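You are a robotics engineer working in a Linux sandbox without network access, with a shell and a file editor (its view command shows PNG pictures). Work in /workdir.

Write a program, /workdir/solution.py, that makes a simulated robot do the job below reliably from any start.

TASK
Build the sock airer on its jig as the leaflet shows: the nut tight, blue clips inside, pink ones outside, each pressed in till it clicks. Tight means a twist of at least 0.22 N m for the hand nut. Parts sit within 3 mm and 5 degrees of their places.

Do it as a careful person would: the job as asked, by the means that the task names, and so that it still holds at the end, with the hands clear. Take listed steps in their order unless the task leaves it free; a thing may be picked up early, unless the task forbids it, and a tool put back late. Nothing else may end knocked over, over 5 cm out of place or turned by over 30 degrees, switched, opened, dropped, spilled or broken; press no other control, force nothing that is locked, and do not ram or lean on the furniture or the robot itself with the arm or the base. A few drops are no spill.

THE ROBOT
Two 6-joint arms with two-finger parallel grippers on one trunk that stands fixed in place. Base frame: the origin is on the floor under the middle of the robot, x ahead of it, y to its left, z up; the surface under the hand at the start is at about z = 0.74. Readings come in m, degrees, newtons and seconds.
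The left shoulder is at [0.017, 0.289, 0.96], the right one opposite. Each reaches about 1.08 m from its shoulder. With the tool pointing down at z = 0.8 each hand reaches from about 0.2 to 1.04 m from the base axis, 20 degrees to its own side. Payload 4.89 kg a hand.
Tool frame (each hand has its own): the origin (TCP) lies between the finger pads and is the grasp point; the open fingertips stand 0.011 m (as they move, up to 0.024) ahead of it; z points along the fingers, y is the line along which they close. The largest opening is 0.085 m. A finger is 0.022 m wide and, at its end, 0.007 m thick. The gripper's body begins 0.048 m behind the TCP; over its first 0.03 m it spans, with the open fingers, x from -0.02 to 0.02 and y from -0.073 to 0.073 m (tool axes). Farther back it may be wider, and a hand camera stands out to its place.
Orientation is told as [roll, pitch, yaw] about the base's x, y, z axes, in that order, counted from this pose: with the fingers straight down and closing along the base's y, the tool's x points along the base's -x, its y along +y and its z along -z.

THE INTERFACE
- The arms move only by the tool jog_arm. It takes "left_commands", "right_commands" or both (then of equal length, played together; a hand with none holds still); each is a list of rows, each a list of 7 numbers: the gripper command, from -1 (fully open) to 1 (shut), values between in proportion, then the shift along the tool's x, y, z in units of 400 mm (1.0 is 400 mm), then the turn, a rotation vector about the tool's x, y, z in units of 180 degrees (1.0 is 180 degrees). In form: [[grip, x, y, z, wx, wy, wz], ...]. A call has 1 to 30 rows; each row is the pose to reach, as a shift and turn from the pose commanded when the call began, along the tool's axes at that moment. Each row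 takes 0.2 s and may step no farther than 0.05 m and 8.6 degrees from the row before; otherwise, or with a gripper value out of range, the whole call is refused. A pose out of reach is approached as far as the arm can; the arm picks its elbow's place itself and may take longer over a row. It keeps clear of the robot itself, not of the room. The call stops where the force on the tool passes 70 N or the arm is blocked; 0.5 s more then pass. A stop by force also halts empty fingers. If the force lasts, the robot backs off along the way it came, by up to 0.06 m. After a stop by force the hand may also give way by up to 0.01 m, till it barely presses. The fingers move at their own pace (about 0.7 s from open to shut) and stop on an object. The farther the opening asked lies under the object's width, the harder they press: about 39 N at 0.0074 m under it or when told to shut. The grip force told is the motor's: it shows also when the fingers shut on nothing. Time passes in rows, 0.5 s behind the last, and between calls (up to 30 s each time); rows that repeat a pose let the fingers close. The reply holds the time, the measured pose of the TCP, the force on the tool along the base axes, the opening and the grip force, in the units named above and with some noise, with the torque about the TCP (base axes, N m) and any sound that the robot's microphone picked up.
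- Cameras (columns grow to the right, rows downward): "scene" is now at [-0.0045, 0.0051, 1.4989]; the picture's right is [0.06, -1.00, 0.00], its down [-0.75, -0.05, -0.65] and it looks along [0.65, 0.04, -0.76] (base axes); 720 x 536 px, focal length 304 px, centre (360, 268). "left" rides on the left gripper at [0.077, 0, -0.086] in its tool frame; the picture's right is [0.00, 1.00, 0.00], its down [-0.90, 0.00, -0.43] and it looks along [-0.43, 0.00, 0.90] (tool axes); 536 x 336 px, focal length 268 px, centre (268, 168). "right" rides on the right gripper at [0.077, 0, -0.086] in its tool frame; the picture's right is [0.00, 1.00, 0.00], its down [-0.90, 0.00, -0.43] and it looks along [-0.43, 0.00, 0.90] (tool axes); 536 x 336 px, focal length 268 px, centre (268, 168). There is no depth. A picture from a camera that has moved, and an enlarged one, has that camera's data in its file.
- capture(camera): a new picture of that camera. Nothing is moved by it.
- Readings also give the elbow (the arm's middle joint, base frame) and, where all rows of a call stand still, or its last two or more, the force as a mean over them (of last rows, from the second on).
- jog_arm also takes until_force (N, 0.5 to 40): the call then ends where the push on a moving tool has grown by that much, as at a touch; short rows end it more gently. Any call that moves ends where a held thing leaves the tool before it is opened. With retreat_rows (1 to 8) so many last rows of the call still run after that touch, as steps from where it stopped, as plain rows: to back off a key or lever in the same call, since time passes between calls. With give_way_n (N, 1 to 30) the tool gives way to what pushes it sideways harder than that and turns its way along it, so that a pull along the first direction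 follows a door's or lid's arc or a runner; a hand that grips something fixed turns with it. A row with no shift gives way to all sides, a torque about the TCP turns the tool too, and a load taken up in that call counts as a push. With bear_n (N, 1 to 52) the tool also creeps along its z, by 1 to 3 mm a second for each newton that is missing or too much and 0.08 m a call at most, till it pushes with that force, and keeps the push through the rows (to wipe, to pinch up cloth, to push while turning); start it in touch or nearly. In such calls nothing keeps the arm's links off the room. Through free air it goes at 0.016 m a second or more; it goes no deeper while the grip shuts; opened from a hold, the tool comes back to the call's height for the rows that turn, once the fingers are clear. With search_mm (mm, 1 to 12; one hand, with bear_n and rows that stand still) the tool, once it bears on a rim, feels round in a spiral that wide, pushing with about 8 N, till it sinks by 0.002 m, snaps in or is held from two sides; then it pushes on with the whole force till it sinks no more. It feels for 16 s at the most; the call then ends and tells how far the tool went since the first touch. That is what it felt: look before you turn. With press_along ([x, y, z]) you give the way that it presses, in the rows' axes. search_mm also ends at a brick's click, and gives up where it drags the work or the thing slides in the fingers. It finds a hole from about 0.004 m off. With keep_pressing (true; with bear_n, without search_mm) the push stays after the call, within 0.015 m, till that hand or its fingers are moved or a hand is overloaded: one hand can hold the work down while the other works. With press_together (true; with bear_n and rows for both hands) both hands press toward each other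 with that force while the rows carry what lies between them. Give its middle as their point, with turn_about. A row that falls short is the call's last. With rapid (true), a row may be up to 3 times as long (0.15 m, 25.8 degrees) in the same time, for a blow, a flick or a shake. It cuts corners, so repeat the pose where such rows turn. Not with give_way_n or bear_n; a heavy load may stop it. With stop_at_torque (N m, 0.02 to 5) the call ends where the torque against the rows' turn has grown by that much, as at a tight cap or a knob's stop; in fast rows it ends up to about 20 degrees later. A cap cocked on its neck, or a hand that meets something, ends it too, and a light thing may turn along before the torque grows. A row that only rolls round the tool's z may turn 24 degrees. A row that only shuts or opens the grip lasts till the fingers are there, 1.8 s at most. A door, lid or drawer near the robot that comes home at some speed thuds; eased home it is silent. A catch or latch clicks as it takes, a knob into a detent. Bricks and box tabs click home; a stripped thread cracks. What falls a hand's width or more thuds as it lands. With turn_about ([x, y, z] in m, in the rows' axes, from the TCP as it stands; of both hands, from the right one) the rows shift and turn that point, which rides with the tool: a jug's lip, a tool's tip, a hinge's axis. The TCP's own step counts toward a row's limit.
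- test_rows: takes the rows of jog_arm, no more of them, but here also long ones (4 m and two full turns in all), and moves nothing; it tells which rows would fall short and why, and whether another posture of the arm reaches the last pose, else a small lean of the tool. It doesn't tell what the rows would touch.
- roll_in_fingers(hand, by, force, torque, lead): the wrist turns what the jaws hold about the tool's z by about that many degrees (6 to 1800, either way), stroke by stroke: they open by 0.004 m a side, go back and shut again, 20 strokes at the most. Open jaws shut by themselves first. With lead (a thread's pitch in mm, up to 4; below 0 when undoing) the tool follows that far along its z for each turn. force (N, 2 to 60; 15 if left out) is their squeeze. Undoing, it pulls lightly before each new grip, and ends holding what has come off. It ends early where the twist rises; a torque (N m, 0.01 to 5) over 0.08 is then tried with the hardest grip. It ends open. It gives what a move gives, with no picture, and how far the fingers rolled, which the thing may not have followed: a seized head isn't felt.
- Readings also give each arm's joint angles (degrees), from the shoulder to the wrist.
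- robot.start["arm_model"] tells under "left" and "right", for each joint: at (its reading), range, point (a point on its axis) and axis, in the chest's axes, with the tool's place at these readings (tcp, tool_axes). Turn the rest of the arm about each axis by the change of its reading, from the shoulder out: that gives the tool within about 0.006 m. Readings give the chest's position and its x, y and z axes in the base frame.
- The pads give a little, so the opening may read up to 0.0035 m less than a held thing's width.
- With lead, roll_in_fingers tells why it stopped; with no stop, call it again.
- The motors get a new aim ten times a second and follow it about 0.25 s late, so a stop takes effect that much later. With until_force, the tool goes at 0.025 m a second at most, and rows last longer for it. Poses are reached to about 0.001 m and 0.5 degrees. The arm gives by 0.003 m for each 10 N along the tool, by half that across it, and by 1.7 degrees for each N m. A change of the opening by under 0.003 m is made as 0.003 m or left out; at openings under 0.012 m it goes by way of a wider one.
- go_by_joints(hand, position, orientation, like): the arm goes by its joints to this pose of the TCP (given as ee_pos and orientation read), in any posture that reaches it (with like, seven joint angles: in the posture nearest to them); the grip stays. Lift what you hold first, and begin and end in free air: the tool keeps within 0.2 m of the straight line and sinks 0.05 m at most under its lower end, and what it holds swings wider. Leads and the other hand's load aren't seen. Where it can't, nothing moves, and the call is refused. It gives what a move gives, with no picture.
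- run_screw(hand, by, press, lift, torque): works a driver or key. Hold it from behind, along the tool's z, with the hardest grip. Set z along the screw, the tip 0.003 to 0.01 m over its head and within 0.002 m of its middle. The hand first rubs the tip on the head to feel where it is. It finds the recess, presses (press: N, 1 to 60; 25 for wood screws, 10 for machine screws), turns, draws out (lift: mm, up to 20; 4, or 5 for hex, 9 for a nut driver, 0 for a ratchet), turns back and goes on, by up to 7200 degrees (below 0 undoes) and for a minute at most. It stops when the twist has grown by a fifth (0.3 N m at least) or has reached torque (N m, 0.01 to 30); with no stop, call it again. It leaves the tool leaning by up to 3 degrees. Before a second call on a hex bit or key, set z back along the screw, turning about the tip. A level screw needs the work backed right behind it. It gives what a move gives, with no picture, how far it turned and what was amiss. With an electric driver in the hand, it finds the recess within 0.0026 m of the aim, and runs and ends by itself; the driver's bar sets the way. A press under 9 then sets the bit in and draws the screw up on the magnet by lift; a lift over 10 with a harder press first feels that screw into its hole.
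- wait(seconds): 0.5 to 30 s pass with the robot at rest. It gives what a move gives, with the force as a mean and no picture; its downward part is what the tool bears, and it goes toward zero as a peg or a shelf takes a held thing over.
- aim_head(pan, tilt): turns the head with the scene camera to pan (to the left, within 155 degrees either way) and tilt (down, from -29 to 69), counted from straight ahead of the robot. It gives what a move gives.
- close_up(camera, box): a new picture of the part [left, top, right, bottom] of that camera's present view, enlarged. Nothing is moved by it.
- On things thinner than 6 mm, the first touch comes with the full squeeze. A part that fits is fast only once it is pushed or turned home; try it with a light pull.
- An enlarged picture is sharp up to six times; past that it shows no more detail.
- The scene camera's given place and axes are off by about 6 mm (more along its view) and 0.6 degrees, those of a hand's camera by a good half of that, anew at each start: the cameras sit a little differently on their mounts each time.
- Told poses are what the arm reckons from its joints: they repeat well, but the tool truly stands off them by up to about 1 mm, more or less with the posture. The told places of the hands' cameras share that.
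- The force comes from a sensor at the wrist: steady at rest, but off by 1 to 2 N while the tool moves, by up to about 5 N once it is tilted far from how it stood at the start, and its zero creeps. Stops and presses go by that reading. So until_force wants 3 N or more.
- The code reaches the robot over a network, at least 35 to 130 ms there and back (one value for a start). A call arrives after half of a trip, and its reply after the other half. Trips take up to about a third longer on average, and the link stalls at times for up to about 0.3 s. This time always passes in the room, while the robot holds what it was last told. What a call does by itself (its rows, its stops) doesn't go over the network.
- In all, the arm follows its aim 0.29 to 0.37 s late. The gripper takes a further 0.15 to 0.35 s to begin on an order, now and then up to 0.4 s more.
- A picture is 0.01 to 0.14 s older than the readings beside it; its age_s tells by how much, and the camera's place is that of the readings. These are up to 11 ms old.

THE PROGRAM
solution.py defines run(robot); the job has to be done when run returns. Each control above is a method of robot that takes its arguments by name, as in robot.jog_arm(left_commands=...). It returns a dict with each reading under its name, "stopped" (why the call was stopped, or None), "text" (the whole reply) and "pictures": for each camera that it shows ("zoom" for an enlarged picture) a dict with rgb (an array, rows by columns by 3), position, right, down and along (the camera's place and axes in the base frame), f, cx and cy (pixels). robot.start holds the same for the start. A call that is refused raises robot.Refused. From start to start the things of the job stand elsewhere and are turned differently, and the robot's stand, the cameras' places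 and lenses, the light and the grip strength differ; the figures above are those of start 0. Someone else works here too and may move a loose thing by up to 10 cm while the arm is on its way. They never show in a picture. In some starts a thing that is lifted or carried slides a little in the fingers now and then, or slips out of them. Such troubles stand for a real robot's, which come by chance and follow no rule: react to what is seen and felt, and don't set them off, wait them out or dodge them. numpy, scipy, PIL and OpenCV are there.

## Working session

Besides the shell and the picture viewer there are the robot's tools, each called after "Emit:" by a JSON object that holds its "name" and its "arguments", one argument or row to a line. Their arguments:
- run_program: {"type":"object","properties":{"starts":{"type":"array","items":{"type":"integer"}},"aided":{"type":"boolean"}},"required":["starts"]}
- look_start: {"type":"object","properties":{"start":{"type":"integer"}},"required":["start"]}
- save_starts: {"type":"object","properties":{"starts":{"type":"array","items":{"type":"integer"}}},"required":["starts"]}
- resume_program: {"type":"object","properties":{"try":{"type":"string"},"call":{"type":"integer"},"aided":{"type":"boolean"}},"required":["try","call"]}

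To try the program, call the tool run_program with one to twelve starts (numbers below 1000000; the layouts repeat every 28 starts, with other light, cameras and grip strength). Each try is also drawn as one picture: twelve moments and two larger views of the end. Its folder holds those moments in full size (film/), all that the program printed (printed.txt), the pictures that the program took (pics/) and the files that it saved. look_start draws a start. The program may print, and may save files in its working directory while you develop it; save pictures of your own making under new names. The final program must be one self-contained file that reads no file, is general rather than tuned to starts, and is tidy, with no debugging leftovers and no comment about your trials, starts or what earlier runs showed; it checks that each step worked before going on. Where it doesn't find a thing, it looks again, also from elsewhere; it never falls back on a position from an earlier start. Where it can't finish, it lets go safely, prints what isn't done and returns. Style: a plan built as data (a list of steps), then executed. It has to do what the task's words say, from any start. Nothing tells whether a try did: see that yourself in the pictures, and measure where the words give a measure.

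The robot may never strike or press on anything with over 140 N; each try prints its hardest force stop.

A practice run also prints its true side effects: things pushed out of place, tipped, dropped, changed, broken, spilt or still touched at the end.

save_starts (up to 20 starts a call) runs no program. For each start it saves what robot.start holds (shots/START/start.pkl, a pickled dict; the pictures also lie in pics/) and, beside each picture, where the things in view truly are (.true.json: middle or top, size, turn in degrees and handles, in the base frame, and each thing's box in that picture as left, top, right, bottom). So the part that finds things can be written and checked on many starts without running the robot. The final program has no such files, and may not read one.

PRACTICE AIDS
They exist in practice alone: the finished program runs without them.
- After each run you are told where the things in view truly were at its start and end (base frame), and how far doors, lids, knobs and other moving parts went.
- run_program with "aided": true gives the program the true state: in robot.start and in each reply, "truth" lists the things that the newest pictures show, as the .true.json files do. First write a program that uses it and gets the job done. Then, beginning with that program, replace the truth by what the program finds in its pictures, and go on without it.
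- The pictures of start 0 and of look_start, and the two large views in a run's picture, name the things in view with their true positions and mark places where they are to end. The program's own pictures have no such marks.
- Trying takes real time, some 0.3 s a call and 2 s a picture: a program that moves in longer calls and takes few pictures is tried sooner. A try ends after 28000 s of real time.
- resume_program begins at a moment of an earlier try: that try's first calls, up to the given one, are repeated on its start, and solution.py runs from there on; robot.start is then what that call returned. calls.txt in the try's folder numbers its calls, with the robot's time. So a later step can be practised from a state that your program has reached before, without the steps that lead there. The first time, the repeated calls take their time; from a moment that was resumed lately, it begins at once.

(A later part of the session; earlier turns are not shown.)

```bash
cd /workdir && wc -l src/*.py && cat src/10_geometry.py src/20_vision.py
```

```text
  258 src/10_geometry.py
  258 src/20_vision.py
  202 src/30_hand.py
  235 src/40_bench.py
  172 src/50_parts.py
  340 src/60_handling.py
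  173 src/70_steps.py
   54 src/80_plan.py
 1692 total
"""Builds the sock airer on its jig: six arms, the hand nut, six blue and six pink clips.

Each hand camera is calibrated on the hub. Parts are found by colour and measured by fitting
their edges: where they lie, in the fingers, and once more where they were put.
Poses are 4 x 4 matrices, lengths are in metres and angles in degrees.
"""
import contextlib
import copy
import itertools
from collections import namedtuple

import cv2
import numpy as np
from scipy import ndimage
from scipy.optimize import least_squares
from scipy.spatial.transform import Rotation

MM = 0.001
UP = np.array([0.0, 0.0, 1.0])


class Trouble(Exception):
    """Something did not go as planned; the step may be tried again."""


class NoWay(Trouble):
    """A hand cannot get to a place; nothing has moved."""


# ---------------------------------------------------------------- poses

def pose(position=(0, 0, 0), axes=np.eye(3)):
    T = np.eye(4)
    T[:3, :3], T[:3, 3] = axes, position
    return T


def turn(axes, degrees):
    return pose(axes=Rotation.from_euler(axes, degrees, degrees=True).as_matrix())


def shift(x=0.0, y=0.0, z=0.0):
    return pose((x, y, z))


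def raised(T, height):
    return shift(z=height) @ T


def inv(T):
    return pose(-T[:3, :3].T @ T[:3, 3], T[:3, :3].T)


def apply(T, points):
    return np.asarray(points) @ T[:3, :3].T + T[:3, 3]


def nudge(v):
    """The pose for three shifts and a rotation vector."""
    return pose(v[:3], cv2.Rodrigues(np.radians(np.asarray(v[3:6], float)))[0])


def twist(T):
    """The inverse of nudge."""
    return np.r_[T[:3, 3], Rotation.from_matrix(T[:3, :3]).as_rotvec(degrees=True)]


def apart(A, B):
    """The distance and the angle between two poses."""
    cosine = (np.trace(A[:3, :3].T @ B[:3, :3]) - 1) / 2
    return np.linalg.norm(A[:3, 3] - B[:3, 3]), np.degrees(np.arccos(np.clip(cosine, -1, 1)))


def unit(v):
    return v / np.maximum(np.linalg.norm(v, axis=-1, keepdims=True), 1e-12)


def tilt_of(T):
    return np.degrees(np.arccos(np.clip(T[2, 2], -1, 1)))


def bearing(v):
    return np.degrees(np.arctan2(v[1], v[0]))


def levelled(T):
    return pose(T[:3, 3]) @ turn("z", bearing(T[:3, 0]))


# ---------------------------------------------------------------- shapes

def polygon(radius, sides, x=0.0):
    angles = np.arange(sides) * 2 * np.pi / sides
    return np.c_[x + radius * np.cos(angles), radius * np.sin(angles)]


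def rectangle(x0, x1, y0, y1):
    return np.array([(x0, y0), (x1, y0), (x1, y1), (x0, y1)], float)


def prism(outline, low, high, frame=np.eye(4)):
    """The planes of a convex solid, sides first. The outline runs anticlockwise, in mm."""
    corners = np.asarray(outline) * MM
    out = unit(np.roll(corners, -1, 0) - corners)[:, ::-1] * (1, -1)
    sides = np.c_[out, np.zeros(len(out)), -(out * corners).sum(1)]
    return np.vstack([sides, (0, 0, 1, -high * MM), (0, 0, -1, low * MM)]) @ inv(frame)


def edge(a, b, face, wall, depth, spacing, frame=np.eye(4)):
    """Samples of a straight edge given in mm: point, direction, both normals, the wall's depth.

    An edge is used where it is an outline, or where its wall shows some pixels wide.
    """
    a, b = np.array(a, float), np.array(b, float)
    count = max(1, int(np.linalg.norm(b - a) / spacing))
    points = apply(frame, np.linspace(a, b, count + 2)[1:-1] * MM)
    vectors = unit(np.array([b - a, face, wall], float)) @ frame[:3, :3].T
    return np.c_[points, np.tile(np.r_[vectors.ravel(), depth * MM], (count, 1))]


def rim(outline, z, depth, spacing, frame=np.eye(4)):
    """The edges round a face that looks up; a hole's outline runs clockwise."""
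    return np.vstack([edge((*a, z), (*b, z), UP, (b[1] - a[1], a[0] - b[0], 0), depth, spacing, frame)
                      for a, b in zip(outline, np.roll(outline, -1, 0))])


def hidden(points, eye, solids, inset=0.0):
    """Which points a solid hides from the eye."""
    result = np.zeros(len(points), bool)
    for planes in solids:
        start = points @ planes[:, :3].T + planes[:, 3] + inset
        rate = (eye - points) @ planes[:, :3].T + 1e-15
        crossing = -start / rate
        enter = np.where(rate < 0, crossing, 0).max(1).clip(0)
        result |= enter < np.where(rate > 0, crossing, 1).min(1).clip(None, 1)
    return result


def clearance(balls, solids):
    """The least gap between balls (centre, radius) and solids."""
    least = np.inf
    middle = balls[:, :3].mean(0)
    size = (np.linalg.norm(balls[:, :3] - middle, axis=1) + balls[:, 3]).max()
    for planes in solids:
        if (planes[:, :3] @ middle + planes[:, 3]).max() - size > least:
            continue
        outside = balls[:, :3] @ planes[:, :3].T + planes[:, 3]
        side, cap = outside[:, :-2].max(1), outside[:, -2:].max(1)
        gap = np.where((side > 0) & (cap > 0), np.hypot(side, cap), np.maximum(side, cap))
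        least = min(least, (gap - balls[:, 3]).min())
    return least


def balls_at(T, balls):
    return np.c_[apply(T, balls[:, :3]), balls[:, 3]]


class Shape:
    """A rigid thing: edges to look for, solids that hide and obstruct, and balls that fill it."""

    def __init__(self, name, edges, solids, balls=(), key=(0, 0, 0), handle=(0, 0, 0), grips=(0,), lean=0,
                 symmetry=360):
        self.name, self.edges, self.solids = name, np.vstack(edges), solids
        self.points = self.edges[::3, :3]
        self.balls = np.array(balls, float).reshape(-1, 4) * MM
        self.key = np.array(key) * MM        # the point that has to meet its seat
        self.handle = np.array(handle) * MM  # the size of the block, just under its origin, by which it is held
        self.width = self.handle[1]          # between the fingers while it is built in
        self.grips = np.array(grips) * MM    # where along the handle it may be taken, the best first
        self.lean = lean                     # how far the tool may lean while it is built in
        self.symmetry = symmetry             # the least turn that leaves it the same

    def solids_at(self, T, margin=0.0):
        back = inv(T)
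        return [planes @ back - (0, 0, 0, margin) for planes in self.solids]


DEEP = 1e6
OVER = turn("x", 180)
SIDES_UP = [np.eye(4), turn("y", 90), turn("y", -90), turn("x", 90), turn("x", -90), OVER]

# The jig with the hub. Origin: on the hub's axis, at the level where the arms lie; x through a pin.
JIG_HEIGHT, PIN_RADIUS, PIN_HEIGHT, STUD_HEIGHT = 78 * MM, 26 * MM, 11 * MM, 26.3 * MM
WEDGE = np.array([(22.22, -2.32), (40.35, -13.13), (40.35, 13.13), (22.22, 2.32)])
SLOTS = [turn("z", 60 * k) for k in range(6)]
JIG = Shape(
    "jig",
    [rim(WEDGE, 9, DEEP, 2.5, slot @ turn("z", 30)) for slot in SLOTS]
    + [rim(polygon(3.07, 10, 26), 10.25, DEEP, 9, slot) for slot in SLOTS]
    + [rim(polygon(68.05, 80)[::-1], 0, 6, 9)],
    [prism(WEDGE, 0, 9, slot @ turn("z", 30)) for slot in SLOTS]
    + [prism(polygon(4.5, 8), 0, 26.3), prism(polygon(145.5, 30), -21, 0), prism(polygon(135, 24), -78, -21)])

# An arm. Origin: the middle of its ribbed face; x from the pin's hole toward the outer end.
ARM_HEIGHT = 12 * MM
PIN_HOLE, CLIP_HOLES = -55 * MM, {"blue": -3 * MM, "pink": 51 * MM}
ARM_FACES = (np.eye(4), shift(z=-ARM_HEIGHT) @ OVER)
ARM_RIBS = (rectangle(-35, -15, -3, 3), rectangle(9, 39, -3, 3))
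ARM = Shape(
    "arm",
    [rim(rectangle(-63, 63, -8, 8), 0, 12, 2.5, face) for face in ARM_FACES]
    + [rim(polygon(radius, 20, x)[::-1], 0, DEEP, 9, face)
       for face in ARM_FACES for x, radius in ((-55, 3.47), (-3, 2.92), (51, 2.92))],
    [prism(rectangle(-63, 63, -8, 8), -12, 0)] + [prism(rib, 0, 2.5) for rib in ARM_RIBS],
    [(x, y, -6, 6.5) for x in range(-57, 58, 19) for y in (-3, 3)],
    key=(-55, 0, -12), handle=(126, 16, 12), grips=(-8, 8, -22, 24, 40, -40, 56, -56), lean=30)
RIBS = Shape("ribs", [rim(rib, 2.5, DEEP, 2.5) for rib in ARM_RIBS], ARM.solids)

# The hand nut, taken as round. Origin: the middle of the knob's top.
NUT_HEIGHT, NUT_PITCH = 24 * MM, 1.25
NUT = Shape(
    "nut",
    [rim(polygon(16.75, 48), 0, 20, 9), rim(polygon(4.24, 30)[::-1], 0, DEEP, 9),
     rim(polygon(38.1, 60), -20, 4, 9), rim(polygon(38.1, 60), 24, 4, 9, OVER)],
    [prism(polygon(16.9, 16), -20, 0), prism(polygon(38.1, 20), -24, -20)],
    [(x, y, -22, 3) for x, y in polygon(36, 16)] + [(0, 0, -11, 13)],
    key=(0, 0, -24), handle=(33.5, 33.5, 19.5), symmetry=30)

# A clip. Origin: the middle of its jaws' end; the stud points along -z, y is across its flat sides.
CLIP_HEIGHT, CLIP_STUD = 55 * MM, 8 * MM
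CLIP_SIDES = [turn("z", yaw) @ turn("x", 90) for yaw in (0, 180)]
CLIP_PROFILE = np.array([(6.6, -46.8), (10.4, -46.8), (6.62, -24.5), (5.92, -4.65), (3.6, 0), (0.38, 0)])
CLIP_HEAD = np.array(list(itertools.product((-3, 3), (-3, 0, 3), (-1, -5, -10)))) * MM  # points inside the jaws


def clip_edges(side):
    """The edges of one half of a clip: round both flat sides, and from one of them to the other."""
    walls = [(b[1] - a[1], a[0] - b[0], 0) for a, b in zip(CLIP_PROFILE, CLIP_PROFILE[1:])] + [(-1, 0, 0)]
    edges = []
    for a, b, wall, next_wall in zip(CLIP_PROFILE, CLIP_PROFILE[1:], walls, walls[1:]):
        edges += [edge((*a, z), (*b, z), (0, 0, z), wall, 0, 1.0, side) for z in (-6, 6)]
        edges += [edge((*b, -5), (*b, 5), wall, next_wall, 0, 0.6, side)] if np.cross(wall, next_wall)[2] > 0 else []
    return np.vstack(edges)


def both_halves(profile):
    return prism(np.vstack([profile, profile[::-1] * (-1, 1)]), -6, 6, CLIP_SIDES[0])


CLIP = Shape(
    "clip",
    [clip_edges(side) for side in CLIP_SIDES],
    [both_halves(CLIP_PROFILE[2:5]), both_halves(CLIP_PROFILE[1:3]),
     prism(polygon(6.5, 12), -55, -51), prism(polygon(2.8, 8), -63, -47)],
    [(0, 0, -7, 8), (0, 0, -23, 9), (0, 0, -41, 12), (0, 0, -53, 7), (0, 0, -60, 3)],
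    key=(0, 0, -63), handle=(13.2, 12, 23), lean=36, symmetry=180)

# The board in which the clips stand. Origin: the middle of its top.
BOARD_HEIGHT = 15 * MM
BOARD = Shape("board", [rim(rectangle(-72, 72, -90, 90), 0, 15, 4)], [prism(rectangle(-72, 72, -90, 90), -15, 0)])
SOCKET = Shape("socket", [rim(rectangle(-3.2, 3.2, -3.2, 3.2)[::-1], 0, DEEP, 1)], [])
BOARD_SEATS = np.array([shift(x * MM, y * MM, CLIP_HEIGHT) for x in (-52, 0, 52) for y in (-69, -23, 23, 69)])

# The leaflet, a tent of card, with a margin. Origin: the middle of its lower edge; it leans toward x.
LEAFLET = Shape("leaflet", [rim(rectangle(0, 305, -215, 215), 0, 0, 25, shift(z=0.005) @ turn("y", -60))],
                [prism([(-12, 0), (250, 0), (165, 280), (145, 280)], -225, 225, turn("x", 90))])


# ---------------------------------------------------------------- pictures

COLOURS = {  # what has to be positive, given log(red / green) and log(blue / green) with the table's grey at zero
    "green": lambda a, b: (-0.22 - a, 0.02 + 0.2 * a - b),
    "blue": lambda a, b: (-0.25 - a, b - 0.17),
    "pink": lambda a, b: (a - 0.28, b + 0.13),
    "yellow": lambda a, b: (a + 0.05, -0.21 - 0.6 * np.maximum(a, 0.1) - 0.5 * b),
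    "wood": lambda a, b: (a - 0.1, -0.2 - b, 0.42 + 1.2 * a + b),
    None: lambda a, b: (np.ones(a.shape),),
}


def chroma(rgb):
    logs = np.log(rgb + 4.0)
    return np.stack([logs[..., 0] - logs[..., 1], logs[..., 2] - logs[..., 1]], -1)


def grey_of(picture):
    """The camera's colour cast, from the greyish middle of a picture."""
    rgb = cv2.blur(picture["rgb"].astype(np.float32), (5, 5))
    rgb = rgb[len(rgb) // 8:len(rgb) * 2 // 3]
    tint = chroma(rgb)
    return np.median(tint[(rgb.min(2) > 30) & (np.abs(tint).max(2) < 0.3)], 0)


def lookup(image, pixels):
    pixels = pixels.astype(np.float32)
    return cv2.remap(image, pixels[..., 0], pixels[..., 1], cv2.INTER_LINEAR)


class View:
    """A picture, the pose of its camera and the solids that may stand in its way."""

    def __init__(self, picture, grey, camera=None, blockers=()):
        axes = np.array([picture["right"], picture["down"], picture["along"]]).T
        self.told = pose(picture["position"], Rotation.from_matrix(axes).as_matrix())
        self.camera = self.told if camera is None else camera
        self.f, self.centre = picture["f"], np.array([picture["cx"], picture["cy"]]) - 0.5
        self.image = cv2.GaussianBlur(picture["rgb"].astype(np.float32), (0, 0), 0.8)
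        self.grey, self.blockers = grey, list(blockers)

    def behind(self, solids):
        """The same view with more in its way."""
        view = copy.copy(self)
        view.blockers = self.blockers + solids
        return view

    def project(self, points, camera=None):
        local = apply(inv(self.camera if camera is None else camera), points)
        return self.centre + self.f * local[..., :2] / np.maximum(local[..., 2:], 1e-3)

    def on_level(self, pixels, z):
        """Where the rays through these pixels meet the level z."""
        rays = np.c_[(pixels - self.centre) / self.f, np.ones(len(pixels))] @ self.camera[:3, :3].T
        return self.camera[:3, 3] + rays * (z - self.camera[2, 3]) / np.minimum(rays[:, 2:], -1e-3)

    def within(self, pixels, margin=5):
        return ((pixels > margin) & (pixels < np.array(self.image.shape[1::-1]) - margin - 1)).all(-1)

    def scale(self, points):
        """Pixels to the metre at these points."""
        return self.f / np.maximum(apply(inv(self.camera), points)[..., 2], 1e-3)

    def has_colour(self, rgb, colour, leeway=0.13):
        """Where the colour shows; the leeway allows for gloss and blur."""
        tint = chroma(rgb) - self.grey
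        return np.min(COLOURS[colour](tint[..., 0], tint[..., 1]), 0) > -leeway

    def mask(self, colour):
        return (self.has_colour(self.image, colour, 0) & (self.image.max(2) > 18)).astype(np.float32)

    def shows(self, points):
        return self.within(self.project(points)) & ~hidden(points, self.camera[:3, 3], self.blockers)

    def edges(self, shape, T):
        """The shape's edge samples that this view shows: points, directions, ways out, creases."""
        E, eye = shape.edges, apply(inv(T), self.camera[:3, 3])
        sight = unit(eye - E[:, :3])
        face, wall = (E[:, 6:9] * sight).sum(1), (E[:, 9:12] * sight).sum(1)
        world = apply(T, E[:, :3])
        wide = wall * E[:, 12] * self.scale(world) > 4
        keep = np.where(wall > 0, wide | (face <= 0) & (E[:, 12] == 0), face > 0)
        keep &= self.shows(world) & ~hidden(E[:, :3], eye, shape.solids, 0.3 * MM)
        out = np.where(face[:, None] > 0, E[:, 9:12], E[:, 6:9])
        crease = (face > 0) & (wall > 0) & (E[:, 6:9] @ T[2, :3] > 0.7)
        return E[keep, :3], E[keep, 3:6], out[keep], crease[keep]

    def normals(self, T, points, along, out):
        """Pixels and outward picture normals of edge samples, for one pose or for a stack of them."""
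        pixels, ahead, beyond = (self.project(p @ T[..., :3, :3].swapaxes(-1, -2) + T[..., None, :3, 3])
                                 for p in (points, points + along * 1e-4, points + out * 1e-4))
        normals = unit(ahead - pixels)[..., ::-1] * (1, -1)
        return pixels, normals * np.sign(((beyond - pixels) * normals).sum(-1, keepdims=True))

    def best_of(self, shape, colour, poses, slack):
        """Of many like poses, the one whose edges lie within slack of the strongest contrasts."""
        unblocked, poses, scores = copy.copy(self), np.asarray(poses), []
        unblocked.blockers = []
        points, along, out, _ = unblocked.edges(shape, poses[len(poses) // 2])
        if len(points) < 8:
            return poses[len(poses) // 2]
        reach = max(2.0, slack * self.scale(poses[0][:3, 3]))
        for first in range(0, len(poses), 500):
            pixels, normals = self.normals(poses[first:first + 500], points, along, out)
            inner, outer = (lookup(self.image, pixels + normals * side) for side in (-reach, reach))
            contrast = np.linalg.norm(inner - outer, axis=2) / (np.linalg.norm(inner, axis=2) + 20)
            scores += list((contrast.clip(0, 0.3) * self.has_colour(inner, colour) * self.within(pixels, reach)).sum(1))
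        return poses[np.argmax(scores)]

    def match(self, shape, colour, T, slack):
        """Picture edges near the shape's: model points, pixels, normals, and how many were sought."""
        points, along, out, crease = self.edges(shape, T)
        if not len(points):
            return points, np.zeros((0, 2)), np.zeros((0, 2)), 0
        pixels, normals = self.normals(T, points, along, out)
        reach = max(3, int(slack * self.scale(apply(T, points)).mean()))
        steps = np.arange(-reach - 3, reach + 4)
        line = pixels[:, None] + normals[:, None] * steps[:, None]
        beside = normals[:, None, ::-1] * (1, -1)
        profile = np.mean([lookup(self.image, line + beside * k) for k in (-1.5, 0, 1.5)], 0)
        change = profile[:, 3:-1] - profile[:, 1:-3]
        slope = np.linalg.norm(change, axis=2)
        before, peak, after = slope[:, :-2], slope[:, 1:-1], slope[:, 2:]
        valid = (peak > before) & (peak >= after) & (peak > 5) & self.within(line[:, 3:-3], 3)
        valid &= self.has_colour(profile[:, :-6], colour) & ~(crease[:, None] & (change[:, 1:-1].sum(2) > 0))
        score = valid * peak * np.exp(-(steps[3:-3] / reach) ** 2)
        found = np.flatnonzero(score.max(1) > 0)
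        at = found, score.argmax(1)[found]
        offset = steps[3:-3][at[1]] + 0.5 * (before[at] - after[at]) / (before[at] - 2 * peak[at] + after[at])
        return points[found], pixels[found] + normals[found] * offset[:, None], normals[found], len(points)

    def misses(self, matches, T, camera=None):
        """How far, in pixels, matched edges lie from those of the shape at T."""
        points, pixels, normals, _ = matches
        return ((self.project(apply(T, points), camera) - pixels) * normals).sum(1)

    def plan(self, colour, z):
        """The colour's mask laid on the level z, as a map of the table."""
        grid = np.dstack([*MAP, np.full(MAP[0].shape, z)])
        plan = lookup(self.mask(colour), self.project(grid).clip(-9, 9999))
        plan[plan > 0] *= self.shows(grid[plan > 0])
        return plan


CELL = 2 * MM
MAP = np.meshgrid(np.arange(0.2, 1.3, CELL), np.arange(-0.8, 0.9, CELL))


def on_map(cells):
    return np.array([MAP[0][0, 0], MAP[1][0, 0]]) + np.asarray(cells) * CELL


def softened(misses, soft):
    """Residuals whose squares make a Cauchy loss, so that stray edges count little."""
    return np.sign(misses) * soft * np.sqrt(np.log1p((misses / soft) ** 2))


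def fit(views, shape, colour, T, play, slack=2.5 * MM, anchor=None):
    """The pose near T that fits the views, and the share of its edges that were seen.

    play tells how far each of the six coordinates may be expected to lie from the anchor, in mm and degrees.
    """
    anchor = T if anchor is None else anchor
    play = np.asarray(play) * (MM, MM, MM, 1, 1, 1)
    x = twist(inv(anchor) @ T) / play
    scale = np.mean([view.scale(T[:3, 3]) for view in views])

    def misses(v):
        moved = anchor @ nudge(v * play)
        return np.concatenate([view.misses(found, moved) for view, found in zip(views, matches)])

    for share in (1, 0.7, 0.4, 0.3, 0.2, 0.2):
        matches = [view.match(shape, colour, T, slack * share) for view in views]
        if len(misses(x)) < 12:
            return T, 0.0
        soft = max(0.7, 0.3 * slack * share * scale)
        x = least_squares(lambda v: np.r_[softened(misses(v), soft), v], x, method="lm", max_nfev=60).x
        T = anchor @ nudge(x * play)
    return T, (np.abs(misses(x)) < max(1.2, 0.15 * slack * scale)).sum() / sum(found[3] for found in matches)


def best_seen(fits):
    return max(fits, key=lambda found: found[1], default=(None, 0.0))


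def play_on(normal, slide, swing, stiff=0.01):
    """The play of a thing that can slide and swing on a plane; normal is in the thing's axes."""
    across = np.arange(3) == np.abs(normal).argmax()
    return np.r_[np.where(across, stiff, slide), np.where(across, swing, stiff)]


def spread(T, xs=(0,), ys=(0,), zs=(0,), pitches=(0,), yaws=(0,)):
    """A grid of poses round T, in mm and degrees along its own axes."""
    grid = np.array(list(itertools.product(xs, ys, zs, (0,), pitches, yaws)), float)
    poses = np.tile(np.eye(4), (len(grid), 1, 1))
    poses[:, :3, 3], poses[:, :3, :3] = grid[:, :3] * MM, Rotation.from_rotvec(grid[:, 3:], degrees=True).as_matrix()
    return T @ poses


def span(reach, step):
    return np.arange(-reach, reach + step / 2, step)


def spot_jig(view, z):
    """The middle of the wooden disc with the pale hub in it, or None."""
    radius = np.hypot(*np.meshgrid(span(0.15, CELL), span(0.15, CELL)))
    ring, hub = (radius > 0.048) & (radius < 0.13), radius < 0.04
    score = cv2.filter2D(view.plan("wood", z), -1, (ring / ring.sum() - hub / hub.sum()).astype(np.float32))
    _, best, _, cell = cv2.minMaxLoc(score)
    return np.r_[on_map(cell), z] if best > 0.45 else None


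def spot_leaflet(view, places, yaws, slack):
    """Of these places and turns, the pose at which the leaflet's outline is lighter inside than outside, or None."""
    paper = np.log(cv2.morphologyEx(view.image.mean(2), cv2.MORPH_CLOSE, np.ones((7, 7))) + 5)
    found, best = None, 0.6
    for yaw in yaws:
        outline, out = (apply(turn("z", yaw), LEAFLET.edges[:, k:k + 3]) for k in (0, 9))
        inner, outer = (lookup(paper, view.project(places[:, None] + outline + out * side)) for side in (-slack, slack))
        score = ((inner - outer) / 0.15).clip(-1, 1).mean(1)
        if score.max() > best:
            found, best = pose(places[score.argmax()]) @ turn("z", yaw), score.max()
    return found


def spot_blotches(plan):
    """The places at which a map holds something of a part's size, the largest first."""
    solid = cv2.morphologyEx((plan > 0.5).astype(np.uint8), cv2.MORPH_OPEN, np.ones((3, 3)))
    _, _, stats, middles = cv2.connectedComponentsWithStats(solid)
    areas = stats[:, cv2.CC_STAT_AREA]
    return [on_map(middles[k]) for k in np.argsort(-areas)[:10] if 20 < areas[k] < 4000]


def spot_patches(plan, length, width, least=0.5):
    """The places (x, y, yaw) at which a map holds patches of this size."""
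    rows, columns = np.nonzero(plan > 0.5)
    if len(rows) * CELL ** 2 < least * length * width:
        return []
    half = int((np.hypot(length, width) / 2 + 0.012) / CELL)
    corner = np.maximum((columns.min() - half, rows.min() - half), 0)
    plan = plan[corner[1]:rows.max() + half, corner[0]:columns.max() + half].copy()
    grid = np.dstack(np.meshgrid(span(half, 1), span(half, 1))) * CELL
    yaws, kernels, found = np.arange(0, 180, 5), [], []
    for yaw in yaws:
        outside = (np.abs(grid @ turn("z", yaw)[:2, :2]) - (length / 2, width / 2)).max(2)
        inside, round_it = outside < 0, (outside > 0.003) & (outside < 0.012)
        kernels.append((inside / inside.sum() - 0.6 * round_it / round_it.sum()).astype(np.float32))
    while len(found) < 12:
        scores = np.array([cv2.filter2D(plan, -1, kernel, borderType=cv2.BORDER_CONSTANT) for kernel in kernels])
        k, row, column = np.unravel_index(scores.argmax(), scores.shape)
        if scores.max() < least:
            break
        found.append((*on_map(corner + (column, row)), yaws[k]))
        box = cv2.boxPoints(((float(column), float(row)), (length / CELL + 4, width / CELL + 4), float(yaws[k])))
        cv2.fillConvexPoly(plan, box.round().astype(np.int32), 0)
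    return found
```

```bash
cd /workdir && cat src/30_hand.py src/40_bench.py
```

```text
# ---------------------------------------------------------------- the robot

DOWNWARD = turn("y", 180)
CAMERA_MOUNT = pose((0.077, 0, -0.086)) @ turn("y", -25.49) @ turn("z", 90)
GAZE = np.array([-0.225, 0, 0.974])  # a line of sight, in the tool's axes, that is clear of the fingers
FULL_OPENING, FINGERTIP = 0.085, 0.0245
ROLL_LIMIT = 171
POSE_STEP, TURN_STEP = 1 * MM, 0.5   # the arm takes its aim in these steps


class Hand:
    """One arm with its gripper and camera."""

    def __init__(self, robot, name):
        self.robot, self.name, self.reading = robot, name, robot.start
        self.opening, self.heard = FULL_OPENING, ""
        self.load = self.hold = None  # the part in the fingers, and its pose in the tool's axes
        self.mount, self.grey = CAMERA_MOUNT, grey_of(robot.start["pictures"][name])
        self.field = View(robot.start["pictures"][name], self.grey)
        model = robot.start["arm_model"][name]
        point, axis, tcp = np.array(model["point"]), np.array(model["axis"]), np.array(model["tcp"])
        self.shoulder = point[0] + robot.start["chest position"]
        self.upper_arm = np.linalg.norm(np.cross(point[3] - point[1], axis[1]))
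        self.forearm = np.linalg.norm(np.cross(point[4] - point[3], axis[1]))
        self.tool_length = abs((tcp - point[5]) @ axis[6])
        self.wrist_length = abs((tcp - point[5]) @ axis[5])
        self.offset = (point[5] - point[0]) @ axis[1]
        self.rest = pose((0.36, 0.6 * np.sign(self.shoulder[1]), 1.08)) @ DOWNWARD

    def read(self, what):
        return self.reading[f"{self.name}_{what}"]

    @property
    def pose(self):
        return pose(self.read("ee_pos")) @ turn("xyz", self.read("orientation")) @ DOWNWARD

    @property
    def width(self):
        return self.read("grip_width")

    @property
    def load_pose(self):
        return self.pose @ self.hold

    # Kinematics

    def wrist(self, position, pointing):
        """The wrist's two centres, the axis between them and the normal of the arm's plane."""
        outer = position - self.tool_length * pointing
        x, y, _ = outer - self.shoulder
        heading = np.arctan2(y, x) - np.arcsin(np.clip(self.offset / np.hypot(x, y), -1, 1))
        normal = np.array([-np.sin(heading), np.cos(heading), 0])
        axis = unit(np.cross(pointing, normal))
        return outer, outer - self.wrist_length * axis, axis, normal

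    def roll(self, T):
        axis = self.wrist(T[:3, 3], T[:3, 2])[2]
        return np.degrees(np.arctan2(-T[:3, 1] @ axis, -T[:3, 0] @ axis))

    def posed(self, position, pointing, roll):
        axis = self.wrist(position, pointing)[2]
        return pose(position, np.c_[-axis, np.cross(axis, pointing), pointing]) @ nudge((0, 0, 0, 0, 0, -roll))

    def spare_reach(self, T):
        _, inner, _, normal = self.wrist(T[:3, 3], T[:3, 2])
        length = np.linalg.norm(inner - self.offset * normal - self.shoulder)
        return min(self.upper_arm + self.forearm - 8 * MM - length, length - 0.2)

    def reaches(self, T, spare=0.0):
        return self.spare_reach(T) >= spare and abs(self.roll(T)) < ROLL_LIMIT - 500 * spare

    def body(self, T, width):
        """Balls that fill the fingers, the gripper, its camera and the wrist."""
        half = width / MM / 2
        side = [(x, half + 3.5, 18.5, 6) for x in (-5, 5)] + [(x, half + 7, z, 7.5) for x in (-5, 5) for z in (10, -4)]
        side += [(0, half + 17, -27, 15), (0, half + 26, -44, 16), (0, 0.4 * half + 44, -68, 19), (0, 25, -92, 22)]
        middle = [(0, 0, -70, 23), (83, 0, -99, 21), (55, 0, -114, 14), (-43, 0, -101, 26)]
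        middle += [(0, 0, z, 45) for z in (-128, -165, -205)]
        balls = np.array(side + [(x, -y, z, r) for x, y, z, r in side] + middle) * MM
        outer, inner, _, normal = self.wrist(T[:3, 3], T[:3, 2])
        joints = [outer, inner] + [inner - k * self.offset * normal for k in (0.5, 1, 1.3)]
        joints += [joints[3] + k * (self.shoulder - joints[3]) for k in (0.12, 0.24)]
        return np.vstack([balls_at(T, balls), np.c_[joints, np.full(len(joints), 0.065)]])

    def line(self, start, goal, step):
        """Poses from start to goal, with the wrist rolling the way that its range allows."""
        rolls = self.roll(start), self.roll(goal)
        count = max(1, int(np.ceil(apart(start, goal)[0] / step)), int(abs(rolls[1] - rolls[0]) / 8))
        while True:
            path = [self.posed(start[:3, 3] * (1 - k) + goal[:3, 3] * k, unit(start[:3, 2] * (1 - k) + goal[:3, 2] * k),
                               rolls[0] * (1 - k) + rolls[1] * k) for k in np.linspace(0, 1, count + 1)]
            widest = max(apart(a, b)[1] for a, b in zip(path, path[1:]))
            if widest < 7.8 or count > 200:
                return path[1:]
            count = int(count * widest / 7.8) + 1

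    # Motion

    def order(self, control, **arguments):
        """Calls one of the robot's controls and notes what was heard; returns why it stopped early, or None."""
        try:
            self.reading = control(**arguments)
        except self.robot.Refused as refusal:
            raise Trouble(f"the robot refused an order: {refusal}")
        self.heard += "".join(line for line in self.reading["text"].splitlines() if line.startswith("heard"))
        return self.reading["stopped"]

    def play(self, path, **options):
        """Runs through the poses; returns why the arm stopped early, or None."""
        grip = float(np.clip(1 - 2 * self.opening / FULL_OPENING, -1, 1))
        for first in range(0, len(path), 30):
            here = inv(self.pose)
            rows = [[grip, *(twist(here @ T) / (0.4, 0.4, 0.4, 180, 180, 180)).tolist()] for T in path[first:first + 30]]
            if self.order(self.robot.jog_arm, **{f"{self.name}_commands": rows}, **options):
                return self.reading["stopped"]
        return None

    def follow(self, path):
        stopped = self.play(path)
        distance, angle = apart(self.pose, path[-1])
        if stopped or distance > 0.012 or angle > 3:
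            raise Trouble(f"the {self.name} hand did not get where it was sent: {stopped}")

    def move(self, goal, step=0.02):
        if not self.reaches(goal, -4 * MM):
            raise Trouble(f"a pose is out of the {self.name} hand's reach")
        self.follow(self.line(self.pose, goal, step))

    def settle(self, goal, key=(0, 0, 0)):
        """Brings the key point (in the tool's axes) as near to its place as the arm's steps allow."""
        target = apply(goal, key)
        for _ in range(4):
            here = self.pose
            nearest = np.round(twist(goal @ inv(here))[3:] / TURN_STEP)
            options = []
            for extra in itertools.product((0, -1, 1), repeat=3):
                T = pose(here[:3, 3], nudge(np.r_[0, 0, 0, (nearest + extra) * TURN_STEP])[:3, :3] @ here[:3, :3])
                options.append(pose(np.round((target - apply(T, key)) / POSE_STEP) * POSE_STEP) @ T)

            def cost(T):
                return np.linalg.norm((apply(T, key) - target) * (1, 1, 0.3)) + 0.5 * MM * apart(T, goal)[1] ** 2

            best = min(options, key=cost)
            if cost(here) < cost(best) + 0.2 * MM:
                return
            self.move(best)

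    def feel(self, way, force, step=2 * MM):
        """Shifts the tool until it meets this force; returns whether it did."""
        count = max(1, int(np.ceil(np.linalg.norm(way) / step)))
        path = [pose(np.asarray(way) * k) @ self.pose for k in np.linspace(0, 1, min(count, 30) + 1)[1:]]
        return self.play(path, until_force=force) is not None

    def find_hole(self):
        """Feels round under a light push; returns whether the load sank into a hole or is held by one."""
        stopped = self.play([self.pose] * 3, bear_n=10, search_mm=5, press_along=(-self.pose[2, :3]).tolist())
        return "it sank" in (stopped or "")

    def grip(self, opening):
        if opening != self.opening:
            self.opening = opening
            self.play([self.pose] * 2)

    def pause(self):
        self.order(self.robot.wait, seconds=0.5)

    # Sight

    def blockers(self, T):
        """Solids for the fingers and the palm."""
        half = self.width / MM / 2
        tip = 25.5 - 13 * (half / 42.5) ** 3
        solids = [prism(rectangle(-21, 21, -70, 70), -90, -47, T)]
        for side in (T, T @ turn("z", 180)):
            solids += [prism(rectangle(-12, 12, half - 0.7, half + 15), -20, tip, side),
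                       prism(rectangle(-17, 17, min(half + 0.6, 20), half + 45), -50, tip - 39, side)]
        return solids

    def outlook(self, T):
        """A view that tells what the camera would have in sight from this pose of the tool."""
        view = self.field.behind(self.blockers(T))
        view.camera = T @ self.mount
        return view

    def snap(self, points=None, margin=0.008):
        """A new view from the hand's camera, enlarged to these points if any are given."""
        whole = self.outlook(self.pose)
        size = np.array(whole.image.shape[1::-1], float)
        zoom = 1.0
        if points is not None:
            pixels, room = whole.project(points), margin * whole.scale(points)[:, None]
            low, high = (pixels - room).min(0).clip(0, size), (pixels + room).max(0).clip(0, size)
            zoom = min(6.0, (size / np.maximum(high - low, 1)).min())
        if zoom < 1.1:
            picture = self.robot.capture(camera=self.name)["pictures"][self.name]
        else:
            corner = ((low + high - size / zoom) / 2).clip(0, size - size / zoom)
            box = np.r_[corner, corner + size / zoom].tolist()
            picture = self.robot.close_up(camera=self.name, box=box)["pictures"]["zoom"]
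        return View(picture, self.grey, whole.camera, whole.blockers)


# ---------------------------------------------------------------- the workplace

TABLE = 0.74
FREE = 0.02  # the gap kept in travelling
KNOWN = (1, 2, 0.01, 0.01, 0.01, 0.5)  # the play of a thing that has been measured before


class Part:
    """A thing on the table, where it was last seen, and whether it is built in or lies as it fell."""

    def __init__(self, shape, colour, T, fixed=False):
        self.shape, self.colour, self.pose, self.fixed, self.fallen = shape, colour, T, fixed, False

    def __str__(self):
        return f"{self.colour or 'airer'} {self.shape.name}"

    @property
    def points(self):
        return apply(self.pose, self.shape.points)


class Bench:
    """What is known of the table, and how the hands get about on it."""

    def __init__(self, robot):
        self.robot = robot
        self.hands = [Hand(robot, "left"), Hand(robot, "right")]
        self.table = TABLE
        self.jig = self.leaflet = None
        self.doubt = 0.025  # how far the leaflet may stand from where it was seen
        self.home = None  # the hub's pose as it was found
        self.parts = []
        self.ground = []  # the outline of all that was seen to lie on the table
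        self.built = {}   # the part that each finished step put in
        self.lost = []    # places at which parts went missing, the latest first
        self.grasp = None  # how the last part was taken

    def loose(self, shape, colour):
        held = [hand.load for hand in self.hands]
        return [p for p in self.parts if (p.shape, p.colour) == (shape, colour) and not p.fixed and p not in held]

    def forget(self, part):
        """Notes that a part is no longer known to be where it was."""
        self.parts.remove(part)
        self.lost.insert(0, part.pose[:2, 3])

    def solids(self, without=(), margin=0.0):
        """Everything that stands on the table, but for these parts and those in a hand."""
        skipped = [*without, *(hand.load for hand in self.hands)]
        solids = [] if self.leaflet is None else LEAFLET.solids_at(self.leaflet, self.doubt)
        return solids + [s for p in self.parts if p not in skipped for s in p.shape.solids_at(p.pose, margin)]

    def swung(self, T, angle):
        """A pose turned about the hub's axis."""
        return self.jig.pose @ turn("z", angle) @ inv(self.jig.pose) @ T

    def gap(self, balls, solids):
        return min(clearance(balls, solids), (balls[:, 2] - balls[:, 3]).min() - self.table)

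    def room(self, hand, poses):
        """The least gap that the hand and its load keep in passing these poses."""
        balls = [hand.body(T, hand.width) for T in poses]
        if hand.load:
            balls += [balls_at(T @ hand.hold, hand.load.shape.balls) for T in poses]
        return self.gap(np.vstack(balls), self.solids())

    def way(self, hand, goal):
        """A free path to the goal: straight if possible, else out from under any rim and over the things between."""
        start = hand.pose
        tightest = self.room(hand, [start, goal]) - 1.5 * MM
        narrow = np.clip(tightest, -3 * MM, 1 * MM)

        def above(T, height, inward=0):
            T = raised(T, max(0.0, self.table + height - T[2, 3]))
            step = unit((hand.shoulder - T[:3, 3]) * (1, 1, 0)) * 0.005
            return next((P for P in (pose(step * k) @ T for k in range(inward, 60)) if hand.spare_reach(P) > 0), T)

        def free(a, b, wanted):
            path = [a] + hand.line(a, b, 0.012)
            between = [T for T in path if min(apart(T, start)[0], apart(T, goal)[0]) > 0.025]
            return (min(map(hand.spare_reach, path)) > -4 * MM and self.room(hand, path) >= min(wanted, tightest)
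                    and (not between or self.room(hand, between) >= wanted))

        if free(start, goal, 0.006 if apart(start, goal)[0] < 0.12 else FREE):
            stops = [start, goal]
        else:
            asides = [start] + [shift(*step) @ start for radius in (0.02, 0.05, 0.09) for step in polygon(radius, 12)]
            out = next((T for wanted, T in itertools.product((0.008, narrow), asides)
                        if free(start, T, min(wanted, tightest)) and free(T, above(T, 0.14), wanted)), start)
            for wanted, inward, height in itertools.product((FREE, 0.006), (0, 30), np.arange(0.1, 0.4, 0.04)):
                stops = [start, out, above(out, height), above(out, height, inward),
                         above(goal, height, inward), above(goal, height), goal]
                if all(free(stops[k], stops[k + 1], narrow if k in (1, 5) else wanted) for k in (2, 4, 3, 1, 5)):
                    break
            else:
                raise NoWay(f"the {hand.name} hand has no free way")
        legs = [(a, b) for a, b in zip(stops, stops[1:]) if not np.allclose(a, b)]
        return [T for a, b in legs for T in hand.line(a, b, 0.03 if hand.load else 0.04) + [b]] or [goal]

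    def go(self, hand, goal):
        """Takes a hand to a pose in free air, with the other one out of the way."""
        for other in self.hands:
            if other is not hand:
                self.park(other)
        hand.follow(self.way(hand, goal))

    def park(self, hand):
        if apart(hand.pose, hand.rest)[0] > 0.02:
            hand.follow(self.way(hand, hand.rest))

    def viewpoint(self, hand, points, distance, roll=None, pointing=-UP):
        """The free pose, nearest to this roll and pointing, from which the camera sees the points."""
        middle, solids = points.mean(0), self.solids([p for p in self.parts if not p.fixed])
        roll = hand.roll(hand.pose) if roll is None else roll
        pointings = [pointing] + [leaning(tilt, bearing(middle - hand.shoulder) + swing)
                                  for tilt in (10, 20, 30, 40, 50) for swing in (0, -40, 40, -80, 80)]
        options = []
        for z, r in itertools.product(pointings, [roll, *span(150, 50)]):
            T = hand.posed(middle, z, r)
            T = pose(middle - apply(T, hand.mount[:3, 3] + GAZE * distance)) @ T
            if hand.reaches(T, 0.005):
                unseen = hidden(points, apply(T, hand.mount[:3, 3]), solids, 2 * MM).mean()
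                options.append((100 * np.linalg.norm(z - pointing) + 0.15 * abs(r - roll) + 200 * unseen, T))
        for _, T in sorted(options, key=lambda option: option[0]):
            if self.room(hand, [T]) > 0.025:
                return T
        raise NoWay(f"the {hand.name} hand finds no place to look from")

    def nearer_hand(self, place):
        return min(self.hands, key=lambda hand: np.linalg.norm(place - hand.shoulder))

    def head_view(self):
        for hand in self.hands:
            self.park(hand)
        picture = self.robot.capture(camera="scene")["pictures"]["scene"]
        return View(picture, grey_of({"rgb": picture["rgb"][len(picture["rgb"]) // 3:, 180:-180]}))


def leaning(tilt, heading):
    """The direction that is so far from straight down, toward this heading."""
    return apply(turn("yz", (-tilt, heading)), -UP)


def find_jig(bench):
    """Finds the jig and the leaflet with the head."""
    for pan, tilt in ((0, 48), (20, 45), (-20, 45), (0, 60)):
        bench.robot.aim_head(pan=pan, tilt=tilt)
        view = bench.head_view()
        middle = spot_jig(view, bench.table + JIG_HEIGHT)
        if bench.jig is None and middle is not None:
            bench.jig = Part(JIG, None, pose(middle), fixed=True)
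            bench.parts.append(bench.jig)
        if bench.leaflet is None:
            places = np.array(list(itertools.product(np.arange(0.5, 1.3, 0.01), span(0.8, 0.01), [bench.table])))
            bench.leaflet = spot_leaflet(view, places, span(45, 3), 0.011)
        if bench.jig and bench.leaflet is not None:
            return
    if not bench.jig:
        raise Trouble("the jig is not to be seen")


def solve_mount(views, poses, level=None):
    """The jig's pose and the camera's error that agree best with several views of the hub."""
    play = np.array([20 * MM] * 3 + [0.2, 0.2, 10] + [5 * MM] * 3 + [0.5] * 3)
    anchor, x = levelled(poses[0]), np.zeros(12)
    if level is not None:
        anchor[2, 3], play[2] = level, 0.01 * MM
    matches = [view.match(JIG, None, T, 0.5 * MM) for view, T in zip(views, poses)]

    def misses(v):
        jig, error = anchor @ nudge((v * play)[:6]), nudge((v * play)[6:])
        return np.concatenate([view.misses(m, jig, view.told @ error) for view, m in zip(views, matches)])

    for soft in (20, 3, 1):
        x = least_squares(lambda v: np.r_[softened(misses(v), soft), 5 * v], x, method="lm").x
    if np.median(np.abs(misses(x))) > 1.0:
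        raise Trouble("the views of the hub disagree")
    return levelled(anchor @ nudge((x * play)[:6])), CAMERA_MOUNT @ nudge((x * play)[6:])


def feel_level(bench, hand):
    """The level of the jig's ring, by a light touch."""
    middle = bench.jig.pose[:3, 3]
    place = middle + 0.105 * unit((hand.shoulder - middle) * (1, 1, 0))
    hand.grip(0.02)
    bench.go(hand, hand.posed(place + UP * (FINGERTIP + 0.009), -UP, hand.roll(hand.pose)))
    touched = hand.feel(-UP * 0.018, 4, 0.8 * MM)
    hand.pause()
    level = hand.pose[2, 3] - FINGERTIP
    hand.move(raised(hand.pose, 0.04))
    if not touched:
        raise Trouble("the jig is not where it was seen")
    return level


def calibrate(bench, side):
    """Measures the hub from several sides, and with it how the hand's camera sits."""
    hand = next(hand for hand in bench.hands if hand.name == side)
    hand.grip(FULL_OPENING)
    jig, views, poses = bench.jig.pose, [], []
    outward = bearing(jig[:3, 3] - hand.shoulder)
    for roll, tilt, swing in ((0, 20, 0), (-70, 25, 80), (-150, 0, 0), (-70, 25, -60),
                              (70, 25, -80), (150, 0, 0), (70, 25, 60)):
        points = apply(jig, JIG.points)
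        bench.go(hand, bench.viewpoint(hand, points, 0.19, roll, leaning(tilt, outward + swing)))
        view = hand.snap(points, 0.02 if views else 0.05)
        guess = jig
        if not views:
            middle = spot_jig(view, jig[2, 3])
            guess = jig if middle is None else pose(middle, jig[:3, :3])
            guess = view.best_of(JIG, None, spread(guess, span(6, 2), span(6, 2), yaws=span(30, 4)), 2 * MM)
        guess = view.best_of(JIG, None, spread(guess, span(18, 1.5), span(18, 1.5)), 2 * MM)
        T, seen = fit([view], JIG, None, guess, (20, 20, 10, 1, 1, 5), 3 * MM)
        if seen > 0.6:
            jig = jig if views else T
            views.append(view)
            poses.append(T)
    if len(views) < 5:
        raise Trouble(f"the {side} camera does not make out the hub")
    bench.jig.pose, hand.mount = solve_mount(views, poses)
    bench.jig.pose, hand.mount = solve_mount(views, poses, feel_level(bench, hand))
    bench.home, bench.table = bench.jig.pose, bench.jig.pose[2, 3] - JIG_HEIGHT


def measure_leaflet(bench):
    """Measures more closely where the leaflet stands, so that the hands can work beside it."""
    if bench.leaflet is not None:
        hand, yaw = bench.nearer_hand(bench.leaflet[:3, 3]), bearing(bench.leaflet[:3, 0])
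        bench.go(hand, bench.viewpoint(hand, apply(bench.leaflet, LEAFLET.points), 0.5, 0, leaning(45, yaw)))
        hand.grip(FULL_OPENING)
        T = spot_leaflet(hand.snap(), spread(bench.leaflet, span(60, 2), span(60, 2))[:, :3, 3], yaw + span(8, 1), 0.004)
        if T is not None:
            bench.leaflet, bench.doubt = T, 0.0
```

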